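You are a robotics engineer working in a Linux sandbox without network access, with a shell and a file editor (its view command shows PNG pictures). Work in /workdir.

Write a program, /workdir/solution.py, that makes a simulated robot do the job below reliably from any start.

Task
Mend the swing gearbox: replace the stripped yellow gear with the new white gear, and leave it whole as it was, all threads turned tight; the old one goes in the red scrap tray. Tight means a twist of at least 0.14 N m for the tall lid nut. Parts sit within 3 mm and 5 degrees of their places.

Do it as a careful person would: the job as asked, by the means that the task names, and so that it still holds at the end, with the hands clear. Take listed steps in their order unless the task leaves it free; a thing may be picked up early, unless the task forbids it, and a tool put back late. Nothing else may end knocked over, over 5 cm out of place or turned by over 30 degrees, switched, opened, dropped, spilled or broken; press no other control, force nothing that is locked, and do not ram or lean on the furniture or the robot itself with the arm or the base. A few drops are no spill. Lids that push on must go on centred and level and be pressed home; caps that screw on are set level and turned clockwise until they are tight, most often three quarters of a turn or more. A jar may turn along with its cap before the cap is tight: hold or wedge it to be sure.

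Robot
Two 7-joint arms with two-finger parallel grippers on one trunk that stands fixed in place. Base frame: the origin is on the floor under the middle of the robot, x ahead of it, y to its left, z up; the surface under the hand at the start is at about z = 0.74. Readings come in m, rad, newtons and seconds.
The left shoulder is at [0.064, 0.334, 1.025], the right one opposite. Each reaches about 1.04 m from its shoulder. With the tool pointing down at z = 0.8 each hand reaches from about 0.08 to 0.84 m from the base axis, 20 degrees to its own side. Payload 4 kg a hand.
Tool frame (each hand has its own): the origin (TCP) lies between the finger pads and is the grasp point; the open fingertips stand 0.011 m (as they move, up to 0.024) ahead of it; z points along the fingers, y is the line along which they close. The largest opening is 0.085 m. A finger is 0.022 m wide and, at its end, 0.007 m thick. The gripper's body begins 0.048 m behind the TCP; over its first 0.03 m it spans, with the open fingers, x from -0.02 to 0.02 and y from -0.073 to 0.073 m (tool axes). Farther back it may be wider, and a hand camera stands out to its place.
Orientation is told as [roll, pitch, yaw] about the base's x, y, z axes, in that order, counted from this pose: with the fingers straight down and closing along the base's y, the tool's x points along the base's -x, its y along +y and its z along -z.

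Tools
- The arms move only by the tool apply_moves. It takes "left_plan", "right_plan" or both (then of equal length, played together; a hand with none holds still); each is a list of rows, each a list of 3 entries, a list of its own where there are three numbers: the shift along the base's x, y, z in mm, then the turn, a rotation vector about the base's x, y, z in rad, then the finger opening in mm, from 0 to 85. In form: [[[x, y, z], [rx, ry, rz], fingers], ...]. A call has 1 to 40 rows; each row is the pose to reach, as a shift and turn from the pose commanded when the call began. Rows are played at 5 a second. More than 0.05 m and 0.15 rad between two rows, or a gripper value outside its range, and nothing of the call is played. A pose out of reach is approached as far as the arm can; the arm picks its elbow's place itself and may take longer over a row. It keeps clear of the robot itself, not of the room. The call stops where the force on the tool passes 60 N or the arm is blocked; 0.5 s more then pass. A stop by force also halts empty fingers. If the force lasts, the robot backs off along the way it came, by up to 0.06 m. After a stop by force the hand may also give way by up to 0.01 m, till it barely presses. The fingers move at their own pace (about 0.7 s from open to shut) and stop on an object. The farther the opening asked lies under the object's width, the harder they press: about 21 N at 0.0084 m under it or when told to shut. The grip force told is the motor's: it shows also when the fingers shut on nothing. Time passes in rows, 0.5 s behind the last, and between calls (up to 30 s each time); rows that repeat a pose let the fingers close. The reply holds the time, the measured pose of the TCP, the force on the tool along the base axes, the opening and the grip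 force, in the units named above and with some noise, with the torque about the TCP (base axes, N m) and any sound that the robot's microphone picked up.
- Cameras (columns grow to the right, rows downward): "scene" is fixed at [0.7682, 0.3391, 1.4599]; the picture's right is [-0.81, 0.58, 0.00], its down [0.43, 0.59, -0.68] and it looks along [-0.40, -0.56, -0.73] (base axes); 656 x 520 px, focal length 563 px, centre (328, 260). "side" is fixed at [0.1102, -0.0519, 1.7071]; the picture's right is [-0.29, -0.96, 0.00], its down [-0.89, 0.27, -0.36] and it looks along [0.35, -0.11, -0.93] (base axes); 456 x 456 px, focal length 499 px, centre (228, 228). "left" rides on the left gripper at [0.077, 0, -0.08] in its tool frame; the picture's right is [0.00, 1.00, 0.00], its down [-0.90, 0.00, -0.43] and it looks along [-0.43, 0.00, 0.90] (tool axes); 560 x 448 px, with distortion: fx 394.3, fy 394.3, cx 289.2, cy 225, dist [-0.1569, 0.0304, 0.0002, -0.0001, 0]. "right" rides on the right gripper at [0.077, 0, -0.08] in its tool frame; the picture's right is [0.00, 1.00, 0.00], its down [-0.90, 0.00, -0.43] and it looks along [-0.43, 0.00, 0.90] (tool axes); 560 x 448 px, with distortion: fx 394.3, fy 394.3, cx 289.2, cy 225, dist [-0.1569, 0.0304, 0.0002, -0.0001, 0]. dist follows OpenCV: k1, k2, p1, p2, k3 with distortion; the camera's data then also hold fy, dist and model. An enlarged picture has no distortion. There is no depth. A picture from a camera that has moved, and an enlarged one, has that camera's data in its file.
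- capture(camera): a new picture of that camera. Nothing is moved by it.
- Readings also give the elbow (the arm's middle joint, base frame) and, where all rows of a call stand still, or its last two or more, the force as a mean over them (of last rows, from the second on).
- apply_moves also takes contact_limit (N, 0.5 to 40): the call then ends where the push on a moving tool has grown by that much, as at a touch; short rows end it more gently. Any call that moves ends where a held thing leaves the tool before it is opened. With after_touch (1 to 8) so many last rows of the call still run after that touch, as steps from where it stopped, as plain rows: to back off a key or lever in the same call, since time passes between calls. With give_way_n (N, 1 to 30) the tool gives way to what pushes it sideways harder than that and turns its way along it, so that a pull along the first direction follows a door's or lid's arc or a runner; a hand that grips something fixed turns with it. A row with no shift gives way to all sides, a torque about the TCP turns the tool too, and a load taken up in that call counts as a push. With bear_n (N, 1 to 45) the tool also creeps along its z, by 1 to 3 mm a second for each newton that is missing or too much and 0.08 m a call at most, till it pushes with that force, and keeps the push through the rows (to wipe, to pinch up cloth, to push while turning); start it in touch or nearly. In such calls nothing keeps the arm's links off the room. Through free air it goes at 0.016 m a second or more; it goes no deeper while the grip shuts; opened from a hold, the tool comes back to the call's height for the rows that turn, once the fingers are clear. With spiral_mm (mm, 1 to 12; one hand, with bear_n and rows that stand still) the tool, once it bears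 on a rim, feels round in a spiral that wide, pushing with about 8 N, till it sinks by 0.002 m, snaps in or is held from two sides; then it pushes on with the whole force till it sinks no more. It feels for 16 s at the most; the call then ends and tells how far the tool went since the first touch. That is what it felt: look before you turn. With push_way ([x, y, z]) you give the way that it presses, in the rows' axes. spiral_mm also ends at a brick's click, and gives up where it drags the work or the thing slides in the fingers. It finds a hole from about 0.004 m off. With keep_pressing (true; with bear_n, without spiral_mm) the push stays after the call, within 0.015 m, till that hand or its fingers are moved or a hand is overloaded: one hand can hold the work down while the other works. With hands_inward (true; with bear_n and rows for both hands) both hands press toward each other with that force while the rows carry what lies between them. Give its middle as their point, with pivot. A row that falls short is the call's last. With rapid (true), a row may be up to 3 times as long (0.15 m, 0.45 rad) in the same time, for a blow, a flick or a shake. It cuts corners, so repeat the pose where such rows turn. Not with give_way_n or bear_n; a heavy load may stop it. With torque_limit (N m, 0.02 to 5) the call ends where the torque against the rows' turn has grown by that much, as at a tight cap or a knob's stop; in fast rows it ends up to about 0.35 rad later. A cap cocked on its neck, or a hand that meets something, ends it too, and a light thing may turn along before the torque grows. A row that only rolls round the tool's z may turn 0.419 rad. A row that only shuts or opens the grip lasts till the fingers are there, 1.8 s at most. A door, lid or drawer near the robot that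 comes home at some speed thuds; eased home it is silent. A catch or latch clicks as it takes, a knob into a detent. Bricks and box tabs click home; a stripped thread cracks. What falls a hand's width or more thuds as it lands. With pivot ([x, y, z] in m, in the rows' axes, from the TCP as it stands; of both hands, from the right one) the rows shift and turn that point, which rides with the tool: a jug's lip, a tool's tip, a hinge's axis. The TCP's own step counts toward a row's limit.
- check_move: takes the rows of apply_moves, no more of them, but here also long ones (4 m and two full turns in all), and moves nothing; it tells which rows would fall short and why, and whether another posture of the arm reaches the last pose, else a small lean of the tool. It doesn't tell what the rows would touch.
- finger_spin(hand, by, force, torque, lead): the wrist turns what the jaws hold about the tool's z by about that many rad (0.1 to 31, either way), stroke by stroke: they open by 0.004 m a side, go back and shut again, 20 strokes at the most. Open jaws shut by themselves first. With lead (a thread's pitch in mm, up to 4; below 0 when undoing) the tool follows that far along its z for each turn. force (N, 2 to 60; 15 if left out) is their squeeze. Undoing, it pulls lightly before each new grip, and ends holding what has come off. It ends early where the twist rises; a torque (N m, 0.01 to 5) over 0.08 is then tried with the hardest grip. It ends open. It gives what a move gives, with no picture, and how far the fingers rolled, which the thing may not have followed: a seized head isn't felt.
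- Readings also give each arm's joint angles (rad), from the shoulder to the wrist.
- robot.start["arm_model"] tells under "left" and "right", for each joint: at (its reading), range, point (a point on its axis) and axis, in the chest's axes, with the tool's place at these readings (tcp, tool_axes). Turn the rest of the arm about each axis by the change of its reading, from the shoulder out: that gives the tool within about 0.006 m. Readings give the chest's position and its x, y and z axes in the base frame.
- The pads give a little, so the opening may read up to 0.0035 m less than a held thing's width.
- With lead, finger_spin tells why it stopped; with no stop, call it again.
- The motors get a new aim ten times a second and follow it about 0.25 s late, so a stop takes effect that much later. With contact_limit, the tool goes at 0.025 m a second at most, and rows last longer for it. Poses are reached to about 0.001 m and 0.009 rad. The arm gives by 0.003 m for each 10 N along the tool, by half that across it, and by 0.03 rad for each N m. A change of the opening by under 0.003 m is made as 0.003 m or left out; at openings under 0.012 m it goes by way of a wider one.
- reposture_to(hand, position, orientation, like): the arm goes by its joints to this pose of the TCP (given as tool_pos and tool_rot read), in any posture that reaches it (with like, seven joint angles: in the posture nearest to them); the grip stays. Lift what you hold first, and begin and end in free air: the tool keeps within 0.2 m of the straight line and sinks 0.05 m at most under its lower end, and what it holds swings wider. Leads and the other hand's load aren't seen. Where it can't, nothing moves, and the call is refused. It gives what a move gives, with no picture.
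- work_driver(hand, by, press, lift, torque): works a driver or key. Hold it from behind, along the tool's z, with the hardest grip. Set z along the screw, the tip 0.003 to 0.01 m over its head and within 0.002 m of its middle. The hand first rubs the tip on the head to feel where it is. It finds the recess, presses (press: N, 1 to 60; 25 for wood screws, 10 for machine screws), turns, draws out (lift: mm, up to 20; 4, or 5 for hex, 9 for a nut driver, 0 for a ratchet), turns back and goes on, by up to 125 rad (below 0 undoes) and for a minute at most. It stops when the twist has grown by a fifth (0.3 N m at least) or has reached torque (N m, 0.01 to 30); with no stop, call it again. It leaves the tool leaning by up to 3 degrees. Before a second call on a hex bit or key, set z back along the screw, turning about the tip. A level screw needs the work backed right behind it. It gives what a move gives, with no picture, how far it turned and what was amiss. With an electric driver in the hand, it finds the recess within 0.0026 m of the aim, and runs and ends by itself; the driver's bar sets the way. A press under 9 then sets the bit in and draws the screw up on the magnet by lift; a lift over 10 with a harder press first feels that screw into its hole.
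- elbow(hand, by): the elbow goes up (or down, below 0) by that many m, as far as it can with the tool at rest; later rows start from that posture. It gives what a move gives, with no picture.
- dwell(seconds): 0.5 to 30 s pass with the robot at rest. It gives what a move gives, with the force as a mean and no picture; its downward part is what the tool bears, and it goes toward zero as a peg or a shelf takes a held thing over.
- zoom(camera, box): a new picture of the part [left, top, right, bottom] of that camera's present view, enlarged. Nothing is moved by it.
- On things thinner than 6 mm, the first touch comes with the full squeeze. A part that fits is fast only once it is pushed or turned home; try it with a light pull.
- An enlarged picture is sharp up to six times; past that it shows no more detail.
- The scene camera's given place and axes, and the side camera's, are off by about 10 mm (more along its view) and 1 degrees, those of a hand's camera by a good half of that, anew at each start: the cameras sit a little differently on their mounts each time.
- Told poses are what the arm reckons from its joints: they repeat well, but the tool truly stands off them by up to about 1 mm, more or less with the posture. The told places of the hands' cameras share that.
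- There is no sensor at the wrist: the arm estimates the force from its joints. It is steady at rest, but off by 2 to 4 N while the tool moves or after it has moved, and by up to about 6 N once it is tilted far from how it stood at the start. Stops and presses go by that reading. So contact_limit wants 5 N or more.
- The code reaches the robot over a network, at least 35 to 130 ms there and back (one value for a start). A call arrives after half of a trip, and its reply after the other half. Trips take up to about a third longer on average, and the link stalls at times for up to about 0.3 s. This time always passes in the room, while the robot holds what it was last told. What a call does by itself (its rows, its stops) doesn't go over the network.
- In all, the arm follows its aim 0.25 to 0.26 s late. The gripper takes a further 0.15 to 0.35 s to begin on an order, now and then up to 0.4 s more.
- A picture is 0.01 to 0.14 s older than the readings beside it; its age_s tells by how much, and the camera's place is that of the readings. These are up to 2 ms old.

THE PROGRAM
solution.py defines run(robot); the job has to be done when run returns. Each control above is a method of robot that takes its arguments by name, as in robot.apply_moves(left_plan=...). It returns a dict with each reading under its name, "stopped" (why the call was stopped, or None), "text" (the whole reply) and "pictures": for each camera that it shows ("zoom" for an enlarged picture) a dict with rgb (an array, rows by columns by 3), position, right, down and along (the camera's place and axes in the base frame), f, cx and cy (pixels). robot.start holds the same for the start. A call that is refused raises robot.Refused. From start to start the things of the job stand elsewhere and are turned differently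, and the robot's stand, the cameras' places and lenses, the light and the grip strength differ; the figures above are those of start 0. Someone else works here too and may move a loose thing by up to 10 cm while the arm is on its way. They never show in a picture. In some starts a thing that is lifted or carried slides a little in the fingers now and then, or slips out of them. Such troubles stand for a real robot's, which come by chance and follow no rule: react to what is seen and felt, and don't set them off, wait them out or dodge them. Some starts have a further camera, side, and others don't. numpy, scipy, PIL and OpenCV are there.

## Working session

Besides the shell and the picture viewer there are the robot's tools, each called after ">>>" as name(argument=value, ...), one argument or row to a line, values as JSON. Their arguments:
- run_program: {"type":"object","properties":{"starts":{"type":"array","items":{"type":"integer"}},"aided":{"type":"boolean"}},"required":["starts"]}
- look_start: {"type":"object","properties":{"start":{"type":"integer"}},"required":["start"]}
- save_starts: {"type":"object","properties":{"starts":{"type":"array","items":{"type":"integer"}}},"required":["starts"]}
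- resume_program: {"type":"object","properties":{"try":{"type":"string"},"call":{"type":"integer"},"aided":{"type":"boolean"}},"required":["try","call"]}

Start 0 reads:
time_s: 0.0
left_tool_pos: [0.3764, 0.0052, 1.1086]
left_tool_rot: [0.0, 0.0, 0.002]
left_contact_force: [0.0, 0.0, 0.0]
left_wrist_torque: [0.0, 0.0, 0.0]
left_grip_width: 0.0851
left_grip_force: 0.0
left_joint angles: [0.784, 0.337, -0.019, 1.246, 0.007, 1.559, 2.339]
left_elbow: [0.1621, 0.2359, 1.4222]
right_tool_pos: [0.3136, -0.337, 1.0157]
right_tool_rot: [0.0, 0.0, 0.0]
right_contact_force: [0.0, 0.0, 0.0]
right_wrist_torque: [0.0, 0.0, 0.0]
right_grip_width: 0.0851
right_grip_force: 0.0
right_joint angles: [-1.761, -0.499, -1.136, 2.023, -0.459, 1.367, -2.365]
right_elbow: [0.0901, -0.126, 1.3919]
chest position: [0.0001, 0.0001, 1.0249]
chest axes: [[1.0, 0.0, 0.0], [0.0, 1.0, 0.0], [0.0, 0.0, 1.0]]
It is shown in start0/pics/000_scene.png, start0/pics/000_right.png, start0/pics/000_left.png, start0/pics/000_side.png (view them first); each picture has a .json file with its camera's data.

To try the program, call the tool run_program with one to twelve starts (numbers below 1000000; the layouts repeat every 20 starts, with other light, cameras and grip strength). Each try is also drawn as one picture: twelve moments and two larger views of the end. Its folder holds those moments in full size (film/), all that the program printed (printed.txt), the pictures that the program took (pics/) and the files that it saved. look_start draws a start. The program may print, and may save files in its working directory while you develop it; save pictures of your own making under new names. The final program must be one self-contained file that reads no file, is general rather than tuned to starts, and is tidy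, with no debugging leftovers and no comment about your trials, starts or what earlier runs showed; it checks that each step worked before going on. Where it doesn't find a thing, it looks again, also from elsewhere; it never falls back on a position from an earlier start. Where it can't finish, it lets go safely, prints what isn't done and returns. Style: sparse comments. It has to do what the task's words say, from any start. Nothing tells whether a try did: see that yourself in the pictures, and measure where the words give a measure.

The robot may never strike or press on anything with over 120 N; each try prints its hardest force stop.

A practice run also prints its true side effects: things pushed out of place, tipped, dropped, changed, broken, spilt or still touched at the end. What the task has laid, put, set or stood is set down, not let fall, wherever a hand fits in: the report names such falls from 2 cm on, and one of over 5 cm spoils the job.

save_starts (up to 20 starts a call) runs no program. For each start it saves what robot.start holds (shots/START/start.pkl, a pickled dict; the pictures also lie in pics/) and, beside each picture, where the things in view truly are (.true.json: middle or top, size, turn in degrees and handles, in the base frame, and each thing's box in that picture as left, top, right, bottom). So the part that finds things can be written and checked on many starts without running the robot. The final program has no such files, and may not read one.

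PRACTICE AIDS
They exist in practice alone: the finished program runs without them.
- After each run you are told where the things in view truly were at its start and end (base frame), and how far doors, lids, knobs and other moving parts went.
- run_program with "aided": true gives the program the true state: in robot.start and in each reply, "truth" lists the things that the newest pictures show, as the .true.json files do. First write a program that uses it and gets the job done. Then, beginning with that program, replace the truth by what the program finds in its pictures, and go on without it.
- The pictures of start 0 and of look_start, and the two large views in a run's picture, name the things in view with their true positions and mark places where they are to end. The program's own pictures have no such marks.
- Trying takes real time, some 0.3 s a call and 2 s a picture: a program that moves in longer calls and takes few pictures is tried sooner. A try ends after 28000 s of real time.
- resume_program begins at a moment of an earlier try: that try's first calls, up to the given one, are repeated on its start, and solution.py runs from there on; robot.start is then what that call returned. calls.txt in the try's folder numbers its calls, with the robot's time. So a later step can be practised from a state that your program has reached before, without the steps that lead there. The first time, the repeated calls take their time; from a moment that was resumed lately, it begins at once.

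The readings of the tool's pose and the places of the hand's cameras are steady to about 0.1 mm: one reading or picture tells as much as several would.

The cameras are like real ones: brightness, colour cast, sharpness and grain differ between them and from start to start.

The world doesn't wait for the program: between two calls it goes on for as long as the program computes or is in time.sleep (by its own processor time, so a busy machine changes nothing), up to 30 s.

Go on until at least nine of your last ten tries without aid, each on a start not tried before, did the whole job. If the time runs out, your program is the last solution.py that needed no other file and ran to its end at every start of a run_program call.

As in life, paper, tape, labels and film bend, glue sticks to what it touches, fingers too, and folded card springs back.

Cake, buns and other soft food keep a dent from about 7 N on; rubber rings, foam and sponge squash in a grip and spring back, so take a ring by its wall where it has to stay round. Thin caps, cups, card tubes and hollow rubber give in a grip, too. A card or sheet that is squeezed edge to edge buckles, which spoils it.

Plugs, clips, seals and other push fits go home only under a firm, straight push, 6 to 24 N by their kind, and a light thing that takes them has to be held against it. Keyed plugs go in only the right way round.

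```bash
cd /workdir; ls -laR . | head -50; for f in start0/pics/*.json; do echo $f; cat $f; echo; done; nproc; free -g; python3 -c "import cv2, numpy, scipy; print(cv2.__version__, numpy.__version__, scipy.__version__)"
```

```text
.:
total 16
drwxr-xr-x  4 agent agent 4096 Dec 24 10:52 .
drwxr-xr-x 22 root  root  4096 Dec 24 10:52 ..
drwxr-xr-x  2 agent agent 4096 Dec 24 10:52 pics
drwxr-xr-x  3 agent agent 4096 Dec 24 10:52 start0

./pics:
total 8
drwxr-xr-x 2 agent agent 4096 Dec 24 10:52 .
drwxr-xr-x 4 agent agent 4096 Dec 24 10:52 ..

./start0:
total 12
drwxr-xr-x 3 agent agent 4096 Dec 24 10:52 .
drwxr-xr-x 4 agent agent 4096 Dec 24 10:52 ..
drwxr-xr-x 2 agent agent 4096 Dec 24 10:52 pics

./start0/pics:
total 1472
drwxr-xr-x 2 agent agent   4096 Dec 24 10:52 .
drwxr-xr-x 3 agent agent   4096 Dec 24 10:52 ..
-rw-r--r-- 1 agent agent    272 Jan  1  1970 000_left.json
-rw-r--r-- 1 agent agent 312267 Jan  1  1970 000_left.png
-rw-r--r-- 1 agent agent    274 Jan  1  1970 000_right.json
-rw-r--r-- 1 agent agent 379728 Jan  1  1970 000_right.png
-rw-r--r-- 1 agent agent    198 Jan  1  1970 000_scene.json
-rw-r--r-- 1 agent agent 480838 Jan  1  1970 000_scene.png
-rw-r--r-- 1 agent agent    199 Jan  1  1970 000_side.json
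-rw-r--r-- 1 agent agent 301224 Jan  1  1970 000_side.png
start0/pics/000_left.json
{"position": [0.2997, 0.0045, 1.1888], "right": [-0.0011, 1.0, 0.0017], "down": [0.9029, 0.0004, 0.4301], "along": [0.4301, 0.002, -0.9029], "f": 394.3, "cx": 289.2, "cy": 225.0, "fy": 394.3, "dist": [-0.1569, 0.0304, 0.0002, -0.0001, 0], "model": "radial", "age_s": 0.03}
start0/pics/000_right.json
{"position": [0.2365, -0.3365, 1.0961], "right": [-0.0003, 1.0, 0.001], "down": [0.9028, -0.0002, 0.4302], "along": [0.4302, 0.001, -0.9028], "f": 394.3, "cx": 289.2, "cy": 225.0, "fy": 394.3, "dist": [-0.1569, 0.0304, 0.0002, -0.0001, 0], "model": "radial", "age_s": 0.053}
start0/pics/000_scene.json
{"position": [0.7682, 0.3391, 1.4599], "right": [-0.8124, 0.5831, 0.0], "down": [0.4256, 0.5929, -0.6836], "along": [-0.3986, -0.5554, -0.7298], "f": 562.6, "cx": 328.0, "cy": 260.0, "age_s": 0.086}
start0/pics/000_side.json
{"position": [0.1102, -0.0519, 1.7071], "right": [-0.2944, -0.9557, 0.0], "down": [-0.8904, 0.2743, -0.3634], "along": [0.3473, -0.107, -0.9317], "f": 498.8, "cx": 228.0, "cy": 228.0, "age_s": 0.081}
2
               total        used        free      shared  buff/cache   available
Mem:               3           0           3           0           0           3
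Swap:              0           0           0
4.12.0 2.3.5 1.16.1
```

View /workdir/start0/pics/000_scene.png

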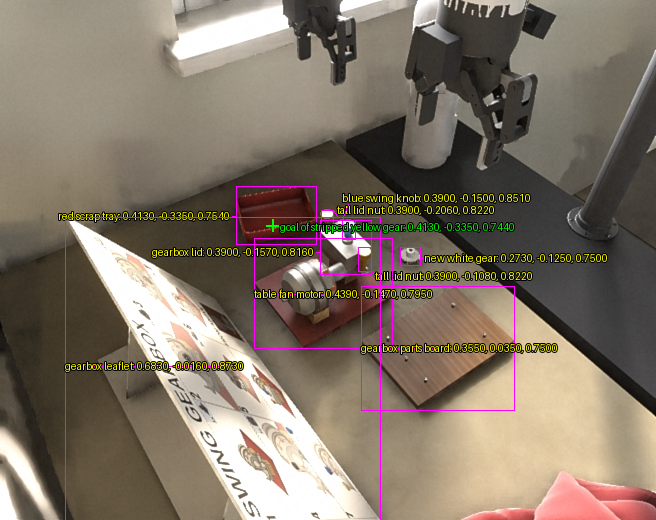

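View /workdir/start0/pics/000_left.png

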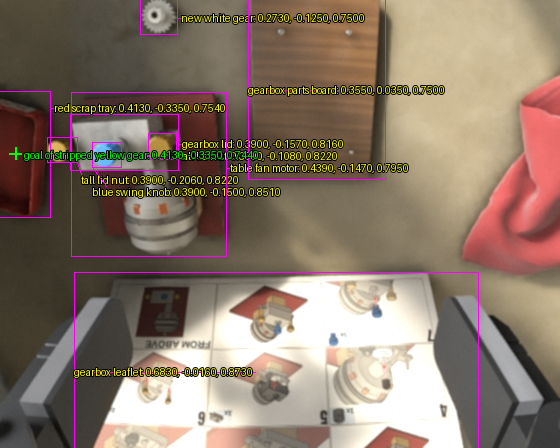

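View /workdir/start0/pics/000_right.png

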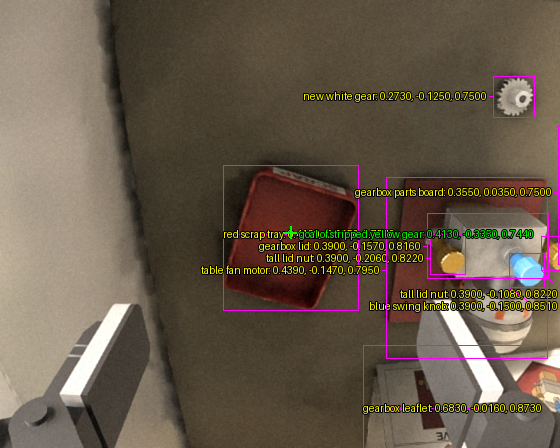

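View /workdir/start0/pics/000_side.png

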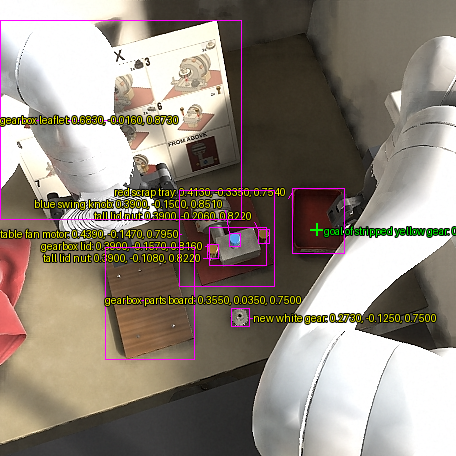

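>>> save_starts(
  starts=[0,1,2,3,4,5,6,7,8,9,10,11,12,13,14,15,16,17,18,19],
)

```text
shots/0: start.pkl, pics/000_scene.true.json, pics/000_right.true.json, pics/000_left.true.json, pics/000_side.true.json
shots/1: start.pkl, pics/000_scene.true.json, pics/000_right.true.json, pics/000_left.true.json, pics/000_side.true.json
shots/2: start.pkl, pics/000_scene.true.json, pics/000_right.true.json, pics/000_left.true.json, pics/000_side.true.json
shots/3: start.pkl, pics/000_scene.true.json, pics/000_right.true.json, pics/000_left.true.json, pics/000_side.true.json
shots/4: start.pkl, pics/000_scene.true.json, pics/000_right.true.json, pics/000_left.true.json, pics/000_side.true.json
shots/5: start.pkl, pics/000_scene.true.json, pics/000_right.true.json, pics/000_left.true.json, pics/000_side.true.json
shots/6: start.pkl, pics/000_scene.true.json, pics/000_right.true.json, pics/000_left.true.json, pics/000_side.true.json
shots/7: start.pkl, pics/000_scene.true.json, pics/000_right.true.json, pics/000_left.true.json, pics/000_side.true.json
shots/8: start.pkl, pics/000_scene.true.json, pics/000_right.true.json, pics/000_left.true.json, pics/000_side.true.json
shots/9: start.pkl, pics/000_scene.true.json, pics/000_right.true.json, pics/000_left.true.json, pics/000_side.true.json
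shots/10: start.pkl, pics/000_scene.true.json, pics/000_right.true.json, pics/000_left.true.json, pics/000_side.true.json
shots/11: start.pkl, pics/000_scene.true.json, pics/000_right.true.json, pics/000_left.true.json, pics/000_side.true.json
shots/12: start.pkl, pics/000_scene.true.json, pics/000_right.true.json, pics/000_left.true.json, pics/000_side.true.json
shots/13: start.pkl, pics/000_scene.true.json, pics/000_right.true.json, pics/000_left.true.json, pics/000_side.true.json
shots/14: start.pkl, pics/000_scene.true.json, pics/000_right.true.json, pics/000_left.true.json, pics/000_side.true.json
shots/15: start.pkl, pics/000_scene.true.json, pics/000_right.true.json, pics/000_left.true.json, pics/000_side.true.json
shots/16: start.pkl, pics/000_scene.true.json, pics/000_right.true.json, pics/000_left.true.json, pics/000_side.true.json
shots/17: start.pkl, pics/000_scene.true.json, pics/000_right.true.json, pics/000_left.true.json, pics/000_side.true.json
shots/18: start.pkl, pics/000_scene.true.json, pics/000_right.true.json, pics/000_left.true.json, pics/000_side.true.json
shots/19: start.pkl, pics/000_scene.true.json, pics/000_right.true.json, pics/000_left.true.json, pics/000_side.true.json
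```

```bash
cd /workdir; ls shots/0 shots/0/pics; cat shots/0/pics/000_scene.true.json; echo; python3 -c "
import pickle
d=pickle.load(open('shots/0/start.pkl','rb'))
for k,v in d.items():
    if k=='pictures':
        for c,p in v.items(): print(c,{a:(b if a!='rgb' else b.shape) for a,b in p.items()})
    else: print(k,repr(v))
"
```

```text
shots/0:
pics
start.pkl

shots/0/pics:
000_left.json
000_left.png
000_left.true.json
000_right.json
000_right.png
000_right.true.json
000_scene.json
000_scene.png
000_scene.true.json
000_side.json
000_side.png
000_side.true.json
{"time_s": 0.0, "things": [{"name": "new white gear", "centre": [0.273, -0.125, 0.75], "size": [0.031, 0.031, 0.02], "yaw": -86.0, "tilt": 0, "foot_top_z": [0.74, 0.76], "box": [400, 247, 420, 265]}, {"name": "gearbox lid", "centre": [0.39, -0.157, 0.816], "size": [0.112, 0.046, 0.037], "yaw": -90.0, "tilt": 0, "foot_top_z": [0.798, 0.835], "box": [320, 220, 371, 274]}, {"name": "tall lid nut", "centre": [0.39, -0.108, 0.822], "size": [0.02, 0.02, 0.04], "yaw": -90.0, "tilt": 0, "foot_top_z": [0.802, 0.842], "box": [358, 247, 371, 271]}, {"name": "tall lid nut", "centre": [0.39, -0.206, 0.822], "size": [0.02, 0.02, 0.04], "yaw": -90.0, "tilt": 0, "foot_top_z": [0.802, 0.842], "box": [321, 210, 333, 228]}, {"name": "blue swing knob", "centre": [0.39, -0.15, 0.851], "size": [0.02, 0.02, 0.025], "yaw": -90.0, "tilt": 0, "foot_top_z": [0.839, 0.864], "box": [342, 220, 355, 239]}, {"name": "scrap", "top": [0.413, -0.335, 0.744], "size": [0.094, 0.124], "yaw": -109.0}, {"name": "red scrap tray", "centre": [0.413, -0.335, 0.754], "size": [0.1, 0.13, 0.028], "yaw": -109.0, "tilt": 0, "foot_top_z": [0.74, 0.768], "box": [236, 186, 316, 244]}, {"name": "table fan motor", "centre": [0.439, -0.147, 0.795], "size": [0.15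, 0.17, 0.111], "yaw": -90.0, "tilt": 0, "foot_top_z": [0.74, 0.851], "box": [254, 238, 392, 348]}, {"name": "gearbox parts board", "centre": [0.355, 0.035, 0.75], "size": [0.13, 0.19, 0.021], "yaw": -90.0, "tilt": 0, "foot_top_z": [0.74, 0.761], "box": [361, 286, 514, 410]}, {"name": "gearbox leaflet", "centre": [0.683, -0.016, 0.873], "size": [0.42, 0.193, 0.265], "yaw": -89.0, "tilt": 0, "foot_top_z": [0.74, 1.005], "box": [65, 217, 380, 520]}]}
stopped None
text 'time_s: 0.0\nleft_tool_pos: [0.3764, 0.0052, 1.1086]\nleft_tool_rot: [0.0, 0.0, 0.002]\nleft_contact_force: [0.0, 0.0, 0.0]\nleft_wrist_torque: [0.0, 0.0, 0.0]\nleft_grip_width: 0.0851\nleft_grip_force: 0.0\nleft_joint angles: [0.784, 0.337, -0.019, 1.246, 0.007, 1.559, 2.339]\nleft_elbow: [0.1621, 0.2359, 1.4222]\nright_tool_pos: [0.3136, -0.337, 1.0157]\nright_tool_rot: [0.0, 0.0, 0.0]\nright_contact_force: [0.0, 0.0, 0.0]\nright_wrist_torque: [0.0, 0.0, 0.0]\nright_grip_width: 0.0851\nright_grip_force: 0.0\nright_joint angles: [-1.761, -0.499, -1.136, 2.023, -0.459, 1.367, -2.365]\nright_elbow: [0.0901, -0.126, 1.3919]\nchest position: [0.0001, 0.0001, 1.0249]\nchest axes: [[1.0, 0.0, 0.0], [0.0, 1.0, 0.0], [0.0, 0.0, 1.0]]'
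time_s 0.0
left_tool_pos [0.3764, 0.0052, 1.1086]
left_tool_rot [0.0, 0.0, 0.002]
left_contact_force [0.0, 0.0, 0.0]
left_wrist_torque [0.0, 0.0, 0.0]
left_grip_width 0.0851
left_grip_force 0.0
left_joint angles [0.784, 0.337, -0.019, 1.246, 0.007, 1.559, 2.339]
left_elbow [0.1621, 0.2359, 1.4222]
right_tool_pos [0.3136, -0.337, 1.0157]
right_tool_rot [0.0, 0.0, 0.0]
right_contact_force [0.0, 0.0, 0.0]
right_wrist_torque [0.0, 0.0, 0.0]
right_grip_width 0.0851
right_grip_force 0.0
right_joint angles [-1.761, -0.499, -1.136, 2.023, -0.459, 1.367, -2.365]
right_elbow [0.0901, -0.126, 1.3919]
chest position [0.0001, 0.0001, 1.0249]
chest axes [[1.0, 0.0, 0.0], [0.0, 1.0, 0.0], [0.0, 0.0, 1.0]]
scene {'position': array([0.7682, 0.3391, 1.4599]), 'right': array([-0.8124,  0.5831,  0.    ]), 'down': array([ 0.4256,  0.5929, -0.6836]), 'along': array([-0.3986, -0.5554, -0.7298]), 'f': 562.6, 'cx': 328.0, 'cy': 260.0, 'age_s': 0.086, 'rgb': (520, 656, 3)}
right {'position': array([ 0.2365, -0.3365,  1.0961]), 'right': array([-3.e-04,  1.e+00,  1.e-03]), 'down': array([ 9.028e-01, -2.000e-04,  4.302e-01]), 'along': array([ 0.4302,  0.001 , -0.9028]), 'f': 394.3, 'cx': 289.2, 'cy': 225.0, 'fy': 394.3, 'dist': array([-1.569e-01,  3.040e-02,  2.000e-04, -1.000e-04,  0.000e+00]), 'model': 'radial', 'age_s': 0.053, 'rgb': (448, 560, 3)}
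left {'position': array([0.2997, 0.0045, 1.1888]), 'right': array([-0.0011,  1.    ,  0.0017]), 'down': array([9.029e-01, 4.000e-04, 4.301e-01]), 'along': array([ 0.4301,  0.002 , -0.9029]), 'f': 394.3, 'cx': 289.2, 'cy': 225.0, 'fy': 394.3, 'dist': array([-1.569e-01,  3.040e-02,  2.000e-04, -1.000e-04,  0.000e+00]), 'model': 'radial', 'age_s': 0.03, 'rgb': (448, 560, 3)}
side {'position': array([ 0.1102, -0.0519,  1.7071]), 'right': array([-0.2944, -0.9557,  0.    ]), 'down': array([-0.8904,  0.2743, -0.3634]), 'along': array([ 0.3473, -0.107 , -0.9317]), 'f': 498.8, 'cx': 228.0, 'cy': 228.0, 'age_s': 0.081, 'rgb': (456, 456, 3)}
arm_model {'left': {'at': [0.78348, 0.33755, -0.0185, 1.24564, 0.00646, 1.5591, 2.33961], 'range': [[-3.05433, 3.05433], [-2.19911, 2.19911], [-3.05433, 3.05433], [0.03491, 2.53073], [-3.05433, 3.05433], [-2.04204, 2.04204], [-3.05433, 3.05433]], 'point': [[0.06, 0.33, -0.1284], [0.0638, 0.3338, 0.0], [0.1176, 0.2892, 0.1985], [0.1624, 0.2356, 0.3971], [0.3029, 0.0815, 0.3946], [0.3765, 0.0053, 0.3933], [0.3763, 0.0052, 0.2258]], 'axis': [[0.0, 0.0, -1.0], [0.7058, 0.7084, 0.0], [0.2346, -0.2337, 0.9436], [0.7181, 0.696, -0.0061], [0.6959, -0.7181, -0.0122], [0.7181, 0.6959, 0.0003], [-0.0002, 0.0006, -1.0]], 'slides': [False, False, False, False, False, False, False], 'tcp': [0.3763, 0.0053, 0.0838], 'tool_axes': [[-1.0, -0.0009, 0.0002], [-0.0009, 1.0, 0.0006], [-0.0002, 0.0006, -1.0]]}, 'right': {'at': [-1.76174, -0.49864, -1.13673, 2.02284, -0.45867, 1.36694, -2.36492], 'range': [[-3.05433, 3.05433], [-2.19911, 2.19911], [-3.05433, 3.05433], [0.03491, 2.53073], [-3.05433, 3.05433], [-2.04204, 2.04204], [-3.05433, 3.05433]], 'point': [[0.06, -0.33, -0.1284], [0.0547, -0.329, 0.0], [0.0676, -0.229, 0.1848], [0.0902, -0.1258, 0.3668], [0.2395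, -0.2643, 0.3218], [0.3136, -0.3369, 0.3003], [0.3137, -0.3368, 0.1329]], 'axis': [[0.0, 0.0, 1.0], [0.9818, -0.1898, 0.0], [-0.0907, -0.4695, -0.8783], [0.5642, 0.7025, -0.4338], [-0.6986, 0.6862, 0.2026], [0.7007, 0.7134, -0.0002], [0.0002, 0.0, 1.0]], 'slides': [False, False, False, False, False, False, False], 'tcp': [0.3136, -0.3368, -0.0092], 'tool_axes': [[-1.0, -0.0002, 0.0002], [-0.0002, 1.0, 0.0], [-0.0002, 0.0, -1.0]]}}
```

```bash
cd /workdir; python3 -c "
import json,glob
for s in range(20):
    seen={}
    for f in glob.glob(f'shots/{s}/pics/*.true.json'):
        d=json.load(open(f))
        L=d if isinstance(d,list) else d.get('things',d)
        for t in L:
            k=(t['name'],tuple(t.get('middle',t.get('top'))))
            seen[k]=t
    print('---',s)
    for k,t in sorted(seen.items()):
        print({a:b for a,b in t.items() if a!='box'})
" | head -80
```

```text
Traceback (most recent call last):
  File "<string>", line 9, in <module>
    k=(t['name'],tuple(t.get('middle',t.get('top'))))
                 ~~~~~^^^^^^^^^^^^^^^^^^^^^^^^^^^^^^
TypeError: 'NoneType' object is not iterable
```

```bash
cd /workdir; mkdir -p dev; cat > dev/truth.py <<'E'
import json,glob
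def truth(s):
    seen={}
    for f in glob.glob(f'/workdir/shots/{s}/pics/*.true.json'):
        d=json.load(open(f))
        for t in d['things']:
            k=(t['name'],tuple(t.get('centre',t.get('top'))))
            seen[k]=t
    return [seen[k] for k in sorted(seen)]
if __name__=='__main__':
  for s in range(20):
    print('---',s, [f.split('_')[-1] for f in glob.glob(f'/workdir/shots/{s}/pics/*.png')])
    for t in truth(s):
        if t['name'] in('scrap',): continue
        print('  ',t['name'],t.get('centre'),t['size'],t['yaw'],t.get('foot_top_z'))
E
python3 dev/truth.py
```

```text
--- 0 ['scene.png', 'left.png', 'right.png', 'side.png']
   blue swing knob [0.39, -0.15, 0.851] [0.02, 0.02, 0.025] -90.0 [0.839, 0.864]
   gearbox leaflet [0.683, -0.016, 0.873] [0.42, 0.193, 0.265] -89.0 [0.74, 1.005]
   gearbox lid [0.39, -0.157, 0.816] [0.112, 0.046, 0.037] -90.0 [0.798, 0.835]
   gearbox parts board [0.355, 0.035, 0.75] [0.13, 0.19, 0.021] -90.0 [0.74, 0.761]
   new white gear [0.273, -0.125, 0.75] [0.031, 0.031, 0.02] -86.0 [0.74, 0.76]
   red scrap tray [0.413, -0.335, 0.754] [0.1, 0.13, 0.028] -109.0 [0.74, 0.768]
   table fan motor [0.439, -0.147, 0.795] [0.15, 0.17, 0.111] -90.0 [0.74, 0.851]
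   tall lid nut [0.39, -0.206, 0.822] [0.02, 0.02, 0.04] -90.0 [0.802, 0.842]
   tall lid nut [0.39, -0.108, 0.822] [0.02, 0.02, 0.04] -90.0 [0.802, 0.842]
--- 1 ['scene.png', 'left.png', 'right.png', 'side.png']
   blue swing knob [0.39, -0.15, 0.851] [0.02, 0.02, 0.025] -90.0 [0.839, 0.864]
   gearbox leaflet [0.725, -0.2, 0.873] [0.42, 0.193, 0.265] -90.0 [0.74, 1.005]
   gearbox lid [0.39, -0.157, 0.816] [0.112, 0.046, 0.037] -90.0 [0.798, 0.835]
   gearbox parts board [0.445, 0.107, 0.75] [0.13, 0.19, 0.021] -115.0 [0.74, 0.761]
   new white gear [0.489, 0.003, 0.757] [0.031, 0.031, 0.02] 14.0 [0.736, 0.778]
   red scrap tray [0.461, -0.374, 0.754] [0.1, 0.13, 0.028] -56.0 [0.74, 0.768]
   table fan motor [0.439, -0.147, 0.795] [0.15, 0.17, 0.111] -90.0 [0.74, 0.851]
   tall lid nut [0.39, -0.206, 0.822] [0.02, 0.02, 0.04] -90.0 [0.802, 0.842]
   tall lid nut [0.39, -0.108, 0.822] [0.02, 0.02, 0.04] -90.0 [0.802, 0.842]
--- 2 ['scene.png', 'left.png', 'right.png', 'side.png']
   blue swing knob [0.39, -0.15, 0.851] [0.02, 0.02, 0.025] -90.0 [0.839, 0.864]
   gearbox leaflet [0.676, -0.033, 0.873] [0.42, 0.193, 0.265] -89.0 [0.74, 1.005]
   gearbox lid [0.39, -0.157, 0.816] [0.112, 0.046, 0.037] -90.0 [0.798, 0.835]
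   gearbox parts board [0.444, 0.066, 0.75] [0.13, 0.19, 0.021] -80.0 [0.74, 0.761]
   new white gear [0.347, 0.011, 0.757] [0.031, 0.031, 0.02] 45.0 [0.737, 0.778]
   red scrap tray [0.383, -0.32, 0.754] [0.1, 0.13, 0.028] -95.0 [0.74, 0.768]
   table fan motor [0.439, -0.147, 0.795] [0.15, 0.17, 0.111] -90.0 [0.74, 0.851]
   tall lid nut [0.39, -0.206, 0.822] [0.02, 0.02, 0.04] -90.0 [0.802, 0.842]
   tall lid nut [0.39, -0.108, 0.822] [0.02, 0.02, 0.04] -90.0 [0.802, 0.842]
--- 3 ['scene.png', 'left.png', 'right.png', 'side.png']
   blue swing knob [0.39, -0.15, 0.851] [0.02, 0.02, 0.025] -90.0 [0.839, 0.864]
   gearbox leaflet [0.718, -0.091, 0.873] [0.42, 0.193, 0.265] -83.0 [0.74, 1.005]
   gearbox lid [0.39, -0.157, 0.816] [0.112, 0.046, 0.037] -90.0 [0.798, 0.835]
   gearbox parts board [0.422, 0.052, 0.75] [0.13, 0.19, 0.021] -113.0 [0.74, 0.761]
   new white gear [0.332, 0.106, 0.758] [0.031, 0.031, 0.02] 44.0 [0.736, 0.779]
   red scrap tray [0.344, -0.333, 0.754] [0.1, 0.13, 0.028] -116.0 [0.74, 0.768]
   table fan motor [0.439, -0.147, 0.795] [0.15, 0.17, 0.111] -90.0 [0.74, 0.851]
   tall lid nut [0.39, -0.206, 0.822] [0.02, 0.02, 0.04] -90.0 [0.802, 0.842]
   tall lid nut [0.39, -0.108, 0.822] [0.02, 0.02, 0.04] -90.0 [0.802, 0.842]
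--- 4 ['scene.png', 'left.png', 'right.png', 'side.png']
   blue swing knob [0.39, -0.15, 0.851] [0.02, 0.02, 0.025] -90.0 [0.839, 0.864]
   gearbox leaflet [0.71, -0.158, 0.873] [0.42, 0.193, 0.265] -92.0 [0.74, 1.005]
   gearbox lid [0.39, -0.157, 0.816] [0.112, 0.046, 0.037] -90.0 [0.798, 0.835]
   gearbox parts board [0.36, 0.067, 0.75] [0.13, 0.19, 0.021] -102.0 [0.74, 0.761]
   new white gear [0.251, 0.055, 0.757] [0.031, 0.031, 0.02] 151.0 [0.738, 0.776]
   red scrap tray [0.349, -0.318, 0.754] [0.1, 0.13, 0.028] -117.0 [0.74, 0.768]
   table fan motor [0.439, -0.147, 0.795] [0.15, 0.17, 0.111] -90.0 [0.74, 0.851]
   tall lid nut [0.39, -0.206, 0.822] [0.02, 0.02, 0.04] -90.0 [0.802, 0.842]
   tall lid nut [0.39, -0.108, 0.822] [0.02, 0.02, 0.04] -90.0 [0.802, 0.842]
--- 5 ['scene.png', 'left.png', 'right.png', 'side.png']
   blue swing knob [0.39, -0.25, 0.851] [0.02, 0.02, 0.025] -90.0 [0.839, 0.864]
   gearbox leaflet [0.675, -0.164, 0.873] [0.42, 0.193, 0.265] -89.0 [0.74, 1.005]
   gearbox lid [0.39, -0.257, 0.816] [0.112, 0.046, 0.037] -90.0 [0.798, 0.835]
   gearbox parts board [0.355, -0.065, 0.75] [0.13, 0.19, 0.021] -90.0 [0.74, 0.761]
   new white gear [0.259, -0.259, 0.75] [0.031, 0.031, 0.02] -43.0 [0.74, 0.76]
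   red scrap tray [0.308, -0.426, 0.754] [0.1, 0.13, 0.028] -70.0 [0.74, 0.768]
   table fan motor [0.439, -0.247, 0.795] [0.15, 0.17, 0.111] -90.0 [0.74, 0.851]
   tall lid nut [0.39, -0.306, 0.822] [0.02, 0.02, 0.04] -90.0 [0.802, 0.842]
   tall lid nut [0.39, -0.208, 0.822] [0.02, 0.02, 0.04] -90.0 [0.802, 0.842]
--- 6 ['scene.png', 'left.png', 'right.png', 'side.png']
   blue swing knob [0.39, -0.15, 0.851] [0.02, 0.02, 0.025] -90.0 [0.839, 0.864]
   gearbox leaflet [0.741, -0.083, 0.873] [0.42, 0.193, 0.265] -82.0 [0.74, 1.005]
   gearbox lid [0.39, -0.157, 0.816] [0.112, 0.046, 0.037] -90.0 [0.798, 0.835]
   gearbox parts board [0.333, 0.065, 0.75] [0.13, 0.19, 0.021] -106.0 [0.74, 0.761]
   new white gear [0.296, 0.022, 0.762] [0.031, 0.031, 0.02] -97.0 [0.752, 0.772]
   red scrap tray [0.301, -0.34, 0.754] [0.1, 0.13, 0.028] -80.0 [0.74, 0.768]
   table fan motor [0.439, -0.147, 0.795] [0.15, 0.17, 0.111] -90.0 [0.74, 0.851]
   tall lid nut [0.39, -0.206, 0.822] [0.02, 0.02, 0.04] -90.0 [0.802, 0.842]
   tall lid nut [0.39, -0.108, 0.822] [0.02, 0.02, 0.04] -90.0 [0.802, 0.842]
--- 7 ['scene.png', 'left.png', 'right.png', 'side.png']
   blue swing knob [0.39, -0.15, 0.851] [0.02, 0.02, 0.025] -90.0 [0.839, 0.864]
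   gearbox leaflet [0.731, -0.103, 0.873] [0.42, 0.193, 0.265] -92.0 [0.74, 1.005]
   gearbox lid [0.39, -0.157, 0.816] [0.112, 0.046, 0.037] -90.0 [0.798, 0.835]
   gearbox parts board [0.355, 0.035, 0.75] [0.13, 0.19, 0.021] -90.0 [0.74, 0.761]
   new white gear [0.311, -0.121, 0.75] [0.031, 0.031, 0.02] -99.0 [0.74, 0.76]
   red scrap tray [0.396, -0.326, 0.754] [0.1, 0.13, 0.028] -127.0 [0.74, 0.768]
   table fan motor [0.439, -0.147, 0.795] [0.15, 0.17, 0.111] -90.0 [0.74, 0.851]
   tall lid nut [0.39, -0.206, 0.822] [0.02, 0.02, 0.04] -90.0 [0.802, 0.842]
   tall lid nut [0.39, -0.108, 0.822] [0.02, 0.02, 0.04] -90.0 [0.802, 0.842]
--- 8 ['scene.png', 'left.png', 'right.png', 'side.png']
   blue swing knob [0.39, -0.15, 0.851] [0.02, 0.02, 0.025] -90.0 [0.839, 0.864]
   gearbox leaflet [0.723, -0.125, 0.873] [0.42, 0.193, 0.265] -93.0 [0.74, 1.005]
   gearbox lid [0.39, -0.157, 0.816] [0.112, 0.046, 0.037] -90.0 [0.798, 0.835]
   gearbox parts board [0.464, 0.077, 0.75] [0.13, 0.19, 0.021] -59.0 [0.74, 0.761]
   new white gear [0.565, 0.09, 0.762] [0.031, 0.031, 0.02] -43.0 [0.752, 0.772]
   red scrap tray [0.439, -0.316, 0.754] [0.1, 0.13, 0.028] -79.0 [0.74, 0.768]
   table fan motor [0.439, -0.147, 0.795] [0.15, 0.17, 0.111] -90.0 [0.74, 0.851]
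   tall lid nut [0.39, -0.206, 0.822] [0.02, 0.02, 0.04] -90.0 [0.802, 0.842]
   tall lid nut [0.39, -0.108, 0.822] [0.02, 0.02, 0.04] -90.0 [0.802, 0.842]
--- 9 ['scene.png', 'left.png', 'right.png', 'side.png']
   blue swing knob [0.39, -0.15, 0.851] [0.02, 0.02, 0.025] -90.0 [0.839, 0.864]
   gearbox leaflet [0.683, -0.196, 0.873] [0.42, 0.193, 0.265] -88.0 [0.74, 1.005]
   gearbox lid [0.39, -0.157, 0.816] [0.112, 0.046, 0.037] -90.0 [0.798, 0.835]
   gearbox parts board [0.348, 0.056, 0.75] [0.13, 0.19, 0.021] -125.0 [0.74, 0.761]
   new white gear [0.355, 0.016, 0.762] [0.031, 0.031, 0.02] -160.0 [0.752, 0.772]
   red scrap tray [0.427, -0.387, 0.754] [0.1, 0.13, 0.028] -61.0 [0.74, 0.768]
   table fan motor [0.439, -0.147, 0.795] [0.15, 0.17, 0.111] -90.0 [0.74, 0.851]
   tall lid nut [0.39, -0.206, 0.822] [0.02, 0.02, 0.04] -90.0 [0.802, 0.842]
   tall lid nut [0.39, -0.108, 0.822] [0.02, 0.02, 0.04] -90.0 [0.802, 0.842]
--- 10 ['scene.png', 'left.png', 'right.png', 'side.png']
   blue swing knob [0.39, -0.2, 0.851] [0.02, 0.02, 0.025] -90.0 [0.839, 0.864]
   gearbox leaflet [0.728, -0.214, 0.873] [0.42, 0.193, 0.265] -94.0 [0.74, 1.005]
   gearbox lid [0.39, -0.207, 0.816] [0.112, 0.046, 0.037] -90.0 [0.798, 0.835]
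   gearbox parts board [0.359, -0.015, 0.75] [0.13, 0.19, 0.021] -106.0 [0.74, 0.761]
   new white gear [0.281, 0.013, 0.762] [0.031, 0.031, 0.02] -148.0 [0.752, 0.772]
   red scrap tray [0.359, -0.409, 0.754] [0.1, 0.13, 0.028] -85.0 [0.74, 0.768]
   table fan motor [0.439, -0.197, 0.795] [0.15, 0.17, 0.111] -90.0 [0.74, 0.851]
   tall lid nut [0.39, -0.256, 0.822] [0.02, 0.02, 0.04] -90.0 [0.802, 0.842]
   tall lid nut [0.39, -0.158, 0.822] [0.02, 0.02, 0.04] -90.0 [0.802, 0.842]
--- 11 ['scene.png', 'left.png', 'right.png', 'side.png']
   blue swing knob [0.39, -0.15, 0.851] [0.02, 0.02, 0.025] -90.0 [0.839, 0.864]
   gearbox leaflet [0.677, -0.14, 0.873] [0.42, 0.193, 0.265] -79.0 [0.74, 1.005]
   gearbox lid [0.39, -0.157, 0.816] [0.112, 0.046, 0.037] -90.0 [0.798, 0.835]
   gearbox parts board [0.355, 0.035, 0.75] [0.13, 0.19, 0.021] -90.0 [0.74, 0.761]
   new white gear [0.314, -0.069, 0.75] [0.031, 0.031, 0.02] -126.0 [0.74, 0.76]
   red scrap tray [0.379, -0.375, 0.754] [0.1, 0.13, 0.028] -113.0 [0.74, 0.768]
   table fan motor [0.439, -0.147, 0.795] [0.15, 0.17, 0.111] -90.0 [0.74, 0.851]
   tall lid nut [0.39, -0.206, 0.822] [0.02, 0.02, 0.04] -90.0 [0.802, 0.842]
   tall lid nut [0.39, -0.108, 0.822] [0.02, 0.02, 0.04] -90.0 [0.802, 0.842]
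--- 12 ['scene.png', 'left.png', 'right.png', 'side.png']
   blue swing knob [0.39, -0.15, 0.851] [0.02, 0.02, 0.025] -90.0 [0.839, 0.864]
   gearbox leaflet [0.686, -0.092, 0.873] [0.42, 0.193, 0.265] -104.0 [0.74, 1.005]
   gearbox lid [0.39, -0.157, 0.816] [0.112, 0.046, 0.037] -90.0 [0.798, 0.835]
   gearbox parts board [0.355, 0.035, 0.75] [0.13, 0.19, 0.021] -90.0 [0.74, 0.761]
   new white gear [0.297, -0.184, 0.75] [0.031, 0.031, 0.02] 138.0 [0.74, 0.76]
   red scrap tray [0.455, -0.353, 0.754] [0.1, 0.13, 0.028] -96.0 [0.74, 0.768]
   table fan motor [0.439, -0.147, 0.795] [0.15, 0.17, 0.111] -90.0 [0.74, 0.851]
   tall lid nut [0.39, -0.206, 0.822] [0.02, 0.02, 0.04] -90.0 [0.802, 0.842]
   tall lid nut [0.39, -0.108, 0.822] [0.02, 0.02, 0.04] -90.0 [0.802, 0.842]
--- 13 ['scene.png', 'left.png', 'right.png', 'side.png']
   blue swing knob [0.39, -0.15, 0.851] [0.02, 0.02, 0.025] -90.0 [0.839, 0.864]
   gearbox leaflet [0.723, -0.171, 0.873] [0.42, 0.193, 0.265] -98.0 [0.74, 1.005]
   gearbox lid [0.39, -0.157, 0.816] [0.112, 0.046, 0.037] -90.0 [0.798, 0.835]
   gearbox parts board [0.335, 0.08, 0.75] [0.13, 0.19, 0.021] -123.0 [0.74, 0.761]
   new white gear [0.35, 0.063, 0.762] [0.031, 0.031, 0.02] 58.0 [0.752, 0.772]
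   red scrap tray [0.498, -0.37, 0.754] [0.1, 0.13, 0.028] -100.0 [0.74, 0.768]
   table fan motor [0.439, -0.147, 0.795] [0.15, 0.17, 0.111] -90.0 [0.74, 0.851]
   tall lid nut [0.39, -0.206, 0.822] [0.02, 0.02, 0.04] -90.0 [0.802, 0.842]
   tall lid nut [0.39, -0.108, 0.822] [0.02, 0.02, 0.04] -90.0 [0.802, 0.842]
--- 14 ['scene.png', 'left.png', 'right.png', 'side.png']
   blue swing knob [0.39, -0.15, 0.851] [0.02, 0.02, 0.025] -90.0 [0.839, 0.864]
   gearbox leaflet [0.733, -0.208, 0.873] [0.42, 0.193, 0.265] -87.0 [0.74, 1.005]
   gearbox lid [0.39, -0.157, 0.816] [0.112, 0.046, 0.037] -90.0 [0.798, 0.835]
   gearbox parts board [0.473, 0.043, 0.75] [0.13, 0.19, 0.021] -72.0 [0.74, 0.761]
   new white gear [0.382, 0.069, 0.762] [0.031, 0.031, 0.02] 91.0 [0.752, 0.772]
   red scrap tray [0.454, -0.355, 0.754] [0.1, 0.13, 0.028] -71.0 [0.74, 0.768]
   table fan motor [0.439, -0.147, 0.795] [0.15, 0.17, 0.111] -90.0 [0.74, 0.851]
   tall lid nut [0.39, -0.206, 0.822] [0.02, 0.02, 0.04] -90.0 [0.802, 0.842]
   tall lid nut [0.39, -0.108, 0.822] [0.02, 0.02, 0.04] -90.0 [0.802, 0.842]
--- 15 ['scene.png', 'left.png', 'right.png', 'side.png']
   blue swing knob [0.39, -0.15, 0.851] [0.02, 0.02, 0.025] -90.0 [0.839, 0.864]
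   gearbox leaflet [0.705, -0.078, 0.873] [0.42, 0.193, 0.265] -87.0 [0.74, 1.005]
   gearbox lid [0.39, -0.157, 0.816] [0.112, 0.046, 0.037] -90.0 [0.798, 0.835]
   gearbox parts board [0.397, 0.056, 0.75] [0.13, 0.19, 0.021] -78.0 [0.74, 0.761]
   new white gear [0.413, -0.002, 0.762] [0.031, 0.031, 0.02] -17.0 [0.752, 0.772]
   red scrap tray [0.483, -0.378, 0.754] [0.1, 0.13, 0.028] -80.0 [0.74, 0.768]
   table fan motor [0.439, -0.147, 0.795] [0.15, 0.17, 0.111] -90.0 [0.74, 0.851]
   tall lid nut [0.39, -0.206, 0.822] [0.02, 0.02, 0.04] -90.0 [0.802, 0.842]
   tall lid nut [0.39, -0.108, 0.822] [0.02, 0.02, 0.04] -90.0 [0.802, 0.842]
--- 16 ['scene.png', 'left.png', 'right.png', 'side.png']
   blue swing knob [0.39, -0.15, 0.851] [0.02, 0.02, 0.025] -90.0 [0.839, 0.864]
   gearbox leaflet [0.65, -0.065, 0.873] [0.42, 0.193, 0.265] -90.0 [0.74, 1.005]
   gearbox lid [0.39, -0.157, 0.816] [0.112, 0.046, 0.037] -90.0 [0.798, 0.835]
   gearbox parts board [0.359, 0.085, 0.75] [0.13, 0.19, 0.021] -102.0 [0.74, 0.761]
   new white gear [0.405, 0.055, 0.762] [0.031, 0.031, 0.02] -49.0 [0.752, 0.772]
   red scrap tray [0.413, -0.321, 0.754] [0.1, 0.13, 0.028] -108.0 [0.74, 0.768]
   table fan motor [0.439, -0.147, 0.795] [0.15, 0.17, 0.111] -90.0 [0.74, 0.851]
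   tall lid nut [0.39, -0.206, 0.822] [0.02, 0.02, 0.04] -90.0 [0.802, 0.842]
   tall lid nut [0.39, -0.108, 0.822] [0.02, 0.02, 0.04] -90.0 [0.802, 0.842]
--- 17 ['scene.png', 'left.png', 'right.png', 'side.png']
   blue swing knob [0.39, -0.15, 0.851] [0.02, 0.02, 0.025] -90.0 [0.839, 0.864]
   gearbox lid [0.39, -0.157, 0.816] [0.112, 0.046, 0.037] -90.0 [0.798, 0.835]
   gearbox parts board [0.453, 0.099, 0.75] [0.13, 0.19, 0.021] -102.0 [0.74, 0.761]
   new white gear [0.369, 0.039, 0.756] [0.031, 0.031, 0.02] 90.0 [0.738, 0.774]
   red scrap tray [0.494, -0.312, 0.754] [0.1, 0.13, 0.028] -108.0 [0.74, 0.768]
   table fan motor [0.439, -0.147, 0.795] [0.15, 0.17, 0.111] -90.0 [0.74, 0.851]
   tall lid nut [0.39, -0.206, 0.822] [0.02, 0.02, 0.04] -90.0 [0.802, 0.842]
   tall lid nut [0.39, -0.108, 0.822] [0.02, 0.02, 0.04] -90.0 [0.802, 0.842]
--- 18 ['scene.png', 'left.png', 'right.png', 'side.png']
   blue swing knob [0.39, -0.15, 0.851] [0.02, 0.02, 0.025] -90.0 [0.839, 0.864]
   gearbox leaflet [0.661, -0.129, 0.873] [0.42, 0.193, 0.265] -96.0 [0.74, 1.005]
   gearbox lid [0.39, -0.157, 0.816] [0.112, 0.046, 0.037] -90.0 [0.798, 0.835]
   gearbox parts board [0.382, 0.1, 0.75] [0.13, 0.19, 0.021] -93.0 [0.74, 0.761]
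   new white gear [0.277, 0.098, 0.757] [0.031, 0.031, 0.02] -152.0 [0.737, 0.778]
   red scrap tray [0.393, -0.339, 0.754] [0.1, 0.13, 0.028] -93.0 [0.74, 0.768]
   table fan motor [0.439, -0.147, 0.795] [0.15, 0.17, 0.111] -90.0 [0.74, 0.851]
   tall lid nut [0.39, -0.206, 0.822] [0.02, 0.02, 0.04] -90.0 [0.802, 0.842]
   tall lid nut [0.39, -0.108, 0.822] [0.02, 0.02, 0.04] -90.0 [0.802, 0.842]
--- 19 ['scene.png', 'left.png', 'right.png', 'side.png']
   blue swing knob [0.39, -0.15, 0.851] [0.02, 0.02, 0.025] -90.0 [0.839, 0.864]
   gearbox leaflet [0.692, -0.181, 0.873] [0.42, 0.193, 0.265] -94.0 [0.74, 1.005]
   gearbox lid [0.39, -0.157, 0.816] [0.112, 0.046, 0.037] -90.0 [0.798, 0.835]
   gearbox parts board [0.356, 0.07, 0.75] [0.13, 0.19, 0.021] -121.0 [0.74, 0.761]
   new white gear [0.286, 0.13, 0.762] [0.031, 0.031, 0.02] -124.0 [0.752, 0.772]
   red scrap tray [0.294, -0.329, 0.754] [0.1, 0.13, 0.028] -100.0 [0.74, 0.768]
   table fan motor [0.439, -0.147, 0.795] [0.15, 0.17, 0.111] -90.0 [0.74, 0.851]
   tall lid nut [0.39, -0.206, 0.822] [0.02, 0.02, 0.04] -90.0 [0.802, 0.842]
   tall lid nut [0.39, -0.108, 0.822] [0.02, 0.02, 0.04] -90.0 [0.802, 0.842]
```

```bash
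cd /workdir; python3 - <<'E'
import sys; sys.path.insert(0,'dev')
from truth import truth
for s in range(20):
    for t in truth(s):
        if t['name']=='new white gear': print(s,t)
E
cat > solution.py <<'E'
import numpy as np
def run(robot):
    s = robot.start
    r = robot.zoom(camera='side', box=[10, 10, 250, 250])
    print(r['text'])
    r = robot.zoom(camera='left', box=[80, 260, 480, 448])
    # lift the left hand away and aim the right camera at the leaflet
    p = np.array(s['left_tool_pos'])
    r = robot.reposture_to(hand='left', position=[0.35, 0.35, 1.1], orientation=[0,0,0])
    print(r['text'])
    r = robot.zoom(camera='side', box=[10, 10, 250, 250])
    r = robot.reposture_to(hand='right', position=[0.42, -0.02, 1.02], orientation=[0,-0.55,0])
    print(r['text'])
    r = robot.capture(camera='right')
    for b in ([0,0,280,224],[280,0,560,224],[0,180,280,404],[280,180,560,404],[140,0,420,224],[140,180,420,404]):
        r = robot.zoom(camera='right', box=b)
    print({k:v for k,v in r['pictures']['zoom'].items() if k!='rgb'}, r['pictures']['zoom']['rgb'].shape)
E
```

```text
0 {'name': 'new white gear', 'centre': [0.273, -0.125, 0.75], 'size': [0.031, 0.031, 0.02], 'yaw': -86.0, 'tilt': 0, 'foot_top_z': [0.74, 0.76], 'box': [140, -3, 177, 34]}
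1 {'name': 'new white gear', 'centre': [0.489, 0.003, 0.757], 'size': [0.031, 0.031, 0.02], 'yaw': 14.0, 'tilt': 36, 'foot_top_z': [0.736, 0.778], 'box': [274, 53, 307, 89]}
2 {'name': 'new white gear', 'centre': [0.347, 0.011, 0.757], 'size': [0.031, 0.031, 0.02], 'yaw': 45.0, 'tilt': 38, 'foot_top_z': [0.737, 0.778], 'box': [290, 80, 323, 112]}
3 {'name': 'new white gear', 'centre': [0.332, 0.106, 0.758], 'size': [0.031, 0.031, 0.02], 'yaw': 44.0, 'tilt': 41, 'foot_top_z': [0.736, 0.779], 'box': [384, 69, 418, 102]}
4 {'name': 'new white gear', 'centre': [0.251, 0.055, 0.757], 'size': [0.031, 0.031, 0.02], 'yaw': 151.0, 'tilt': 37, 'foot_top_z': [0.738, 0.776]}
5 {'name': 'new white gear', 'centre': [0.259, -0.259, 0.75], 'size': [0.031, 0.031, 0.02], 'yaw': -43.0, 'tilt': 0, 'foot_top_z': [0.74, 0.76]}
6 {'name': 'new white gear', 'centre': [0.296, 0.022, 0.762], 'size': [0.031, 0.031, 0.02], 'yaw': -97.0, 'tilt': 0, 'foot_top_z': [0.752, 0.772]}
7 {'name': 'new white gear', 'centre': [0.311, -0.121, 0.75], 'size': [0.031, 0.031, 0.02], 'yaw': -99.0, 'tilt': 0, 'foot_top_z': [0.74, 0.76]}
8 {'name': 'new white gear', 'centre': [0.565, 0.09, 0.762], 'size': [0.031, 0.031, 0.02], 'yaw': -43.0, 'tilt': 0, 'foot_top_z': [0.752, 0.772], 'box': [353, 124, 386, 158]}
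9 {'name': 'new white gear', 'centre': [0.355, 0.016, 0.762], 'size': [0.031, 0.031, 0.02], 'yaw': -160.0, 'tilt': 0, 'foot_top_z': [0.752, 0.772], 'box': [280, 97, 319, 136]}
10 {'name': 'new white gear', 'centre': [0.281, 0.013, 0.762], 'size': [0.031, 0.031, 0.02], 'yaw': -148.0, 'tilt': 0, 'foot_top_z': [0.752, 0.772]}
11 {'name': 'new white gear', 'centre': [0.314, -0.069, 0.75], 'size': [0.031, 0.031, 0.02], 'yaw': -126.0, 'tilt': 0, 'foot_top_z': [0.74, 0.76]}
12 {'name': 'new white gear', 'centre': [0.297, -0.184, 0.75], 'size': [0.031, 0.031, 0.02], 'yaw': 138.0, 'tilt': 0, 'foot_top_z': [0.74, 0.76]}
13 {'name': 'new white gear', 'centre': [0.35, 0.063, 0.762], 'size': [0.031, 0.031, 0.02], 'yaw': 58.0, 'tilt': 0, 'foot_top_z': [0.752, 0.772], 'box': [368, 76, 408, 116]}
14 {'name': 'new white gear', 'centre': [0.382, 0.069, 0.762], 'size': [0.031, 0.031, 0.02], 'yaw': 91.0, 'tilt': 0, 'foot_top_z': [0.752, 0.772]}
15 {'name': 'new white gear', 'centre': [0.413, -0.002, 0.762], 'size': [0.031, 0.031, 0.02], 'yaw': -17.0, 'tilt': 0, 'foot_top_z': [0.752, 0.772], 'box': [261, -26, 297, 6]}
16 {'name': 'new white gear', 'centre': [0.405, 0.055, 0.762], 'size': [0.031, 0.031, 0.02], 'yaw': -49.0, 'tilt': 0, 'foot_top_z': [0.752, 0.772], 'box': [386, -24, 426, 6]}
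17 {'name': 'new white gear', 'centre': [0.369, 0.039, 0.756], 'size': [0.031, 0.031, 0.02], 'yaw': 90.0, 'tilt': 31, 'foot_top_z': [0.738, 0.774], 'box': [281, 102, 315, 137]}
18 {'name': 'new white gear', 'centre': [0.277, 0.098, 0.757], 'size': [0.031, 0.031, 0.02], 'yaw': -152.0, 'tilt': 36, 'foot_top_z': [0.737, 0.778], 'box': [369, 11, 405, 45]}
19 {'name': 'new white gear', 'centre': [0.286, 0.13, 0.762], 'size': [0.031, 0.031, 0.02], 'yaw': -124.0, 'tilt': 0, 'foot_top_z': [0.752, 0.772]}
```

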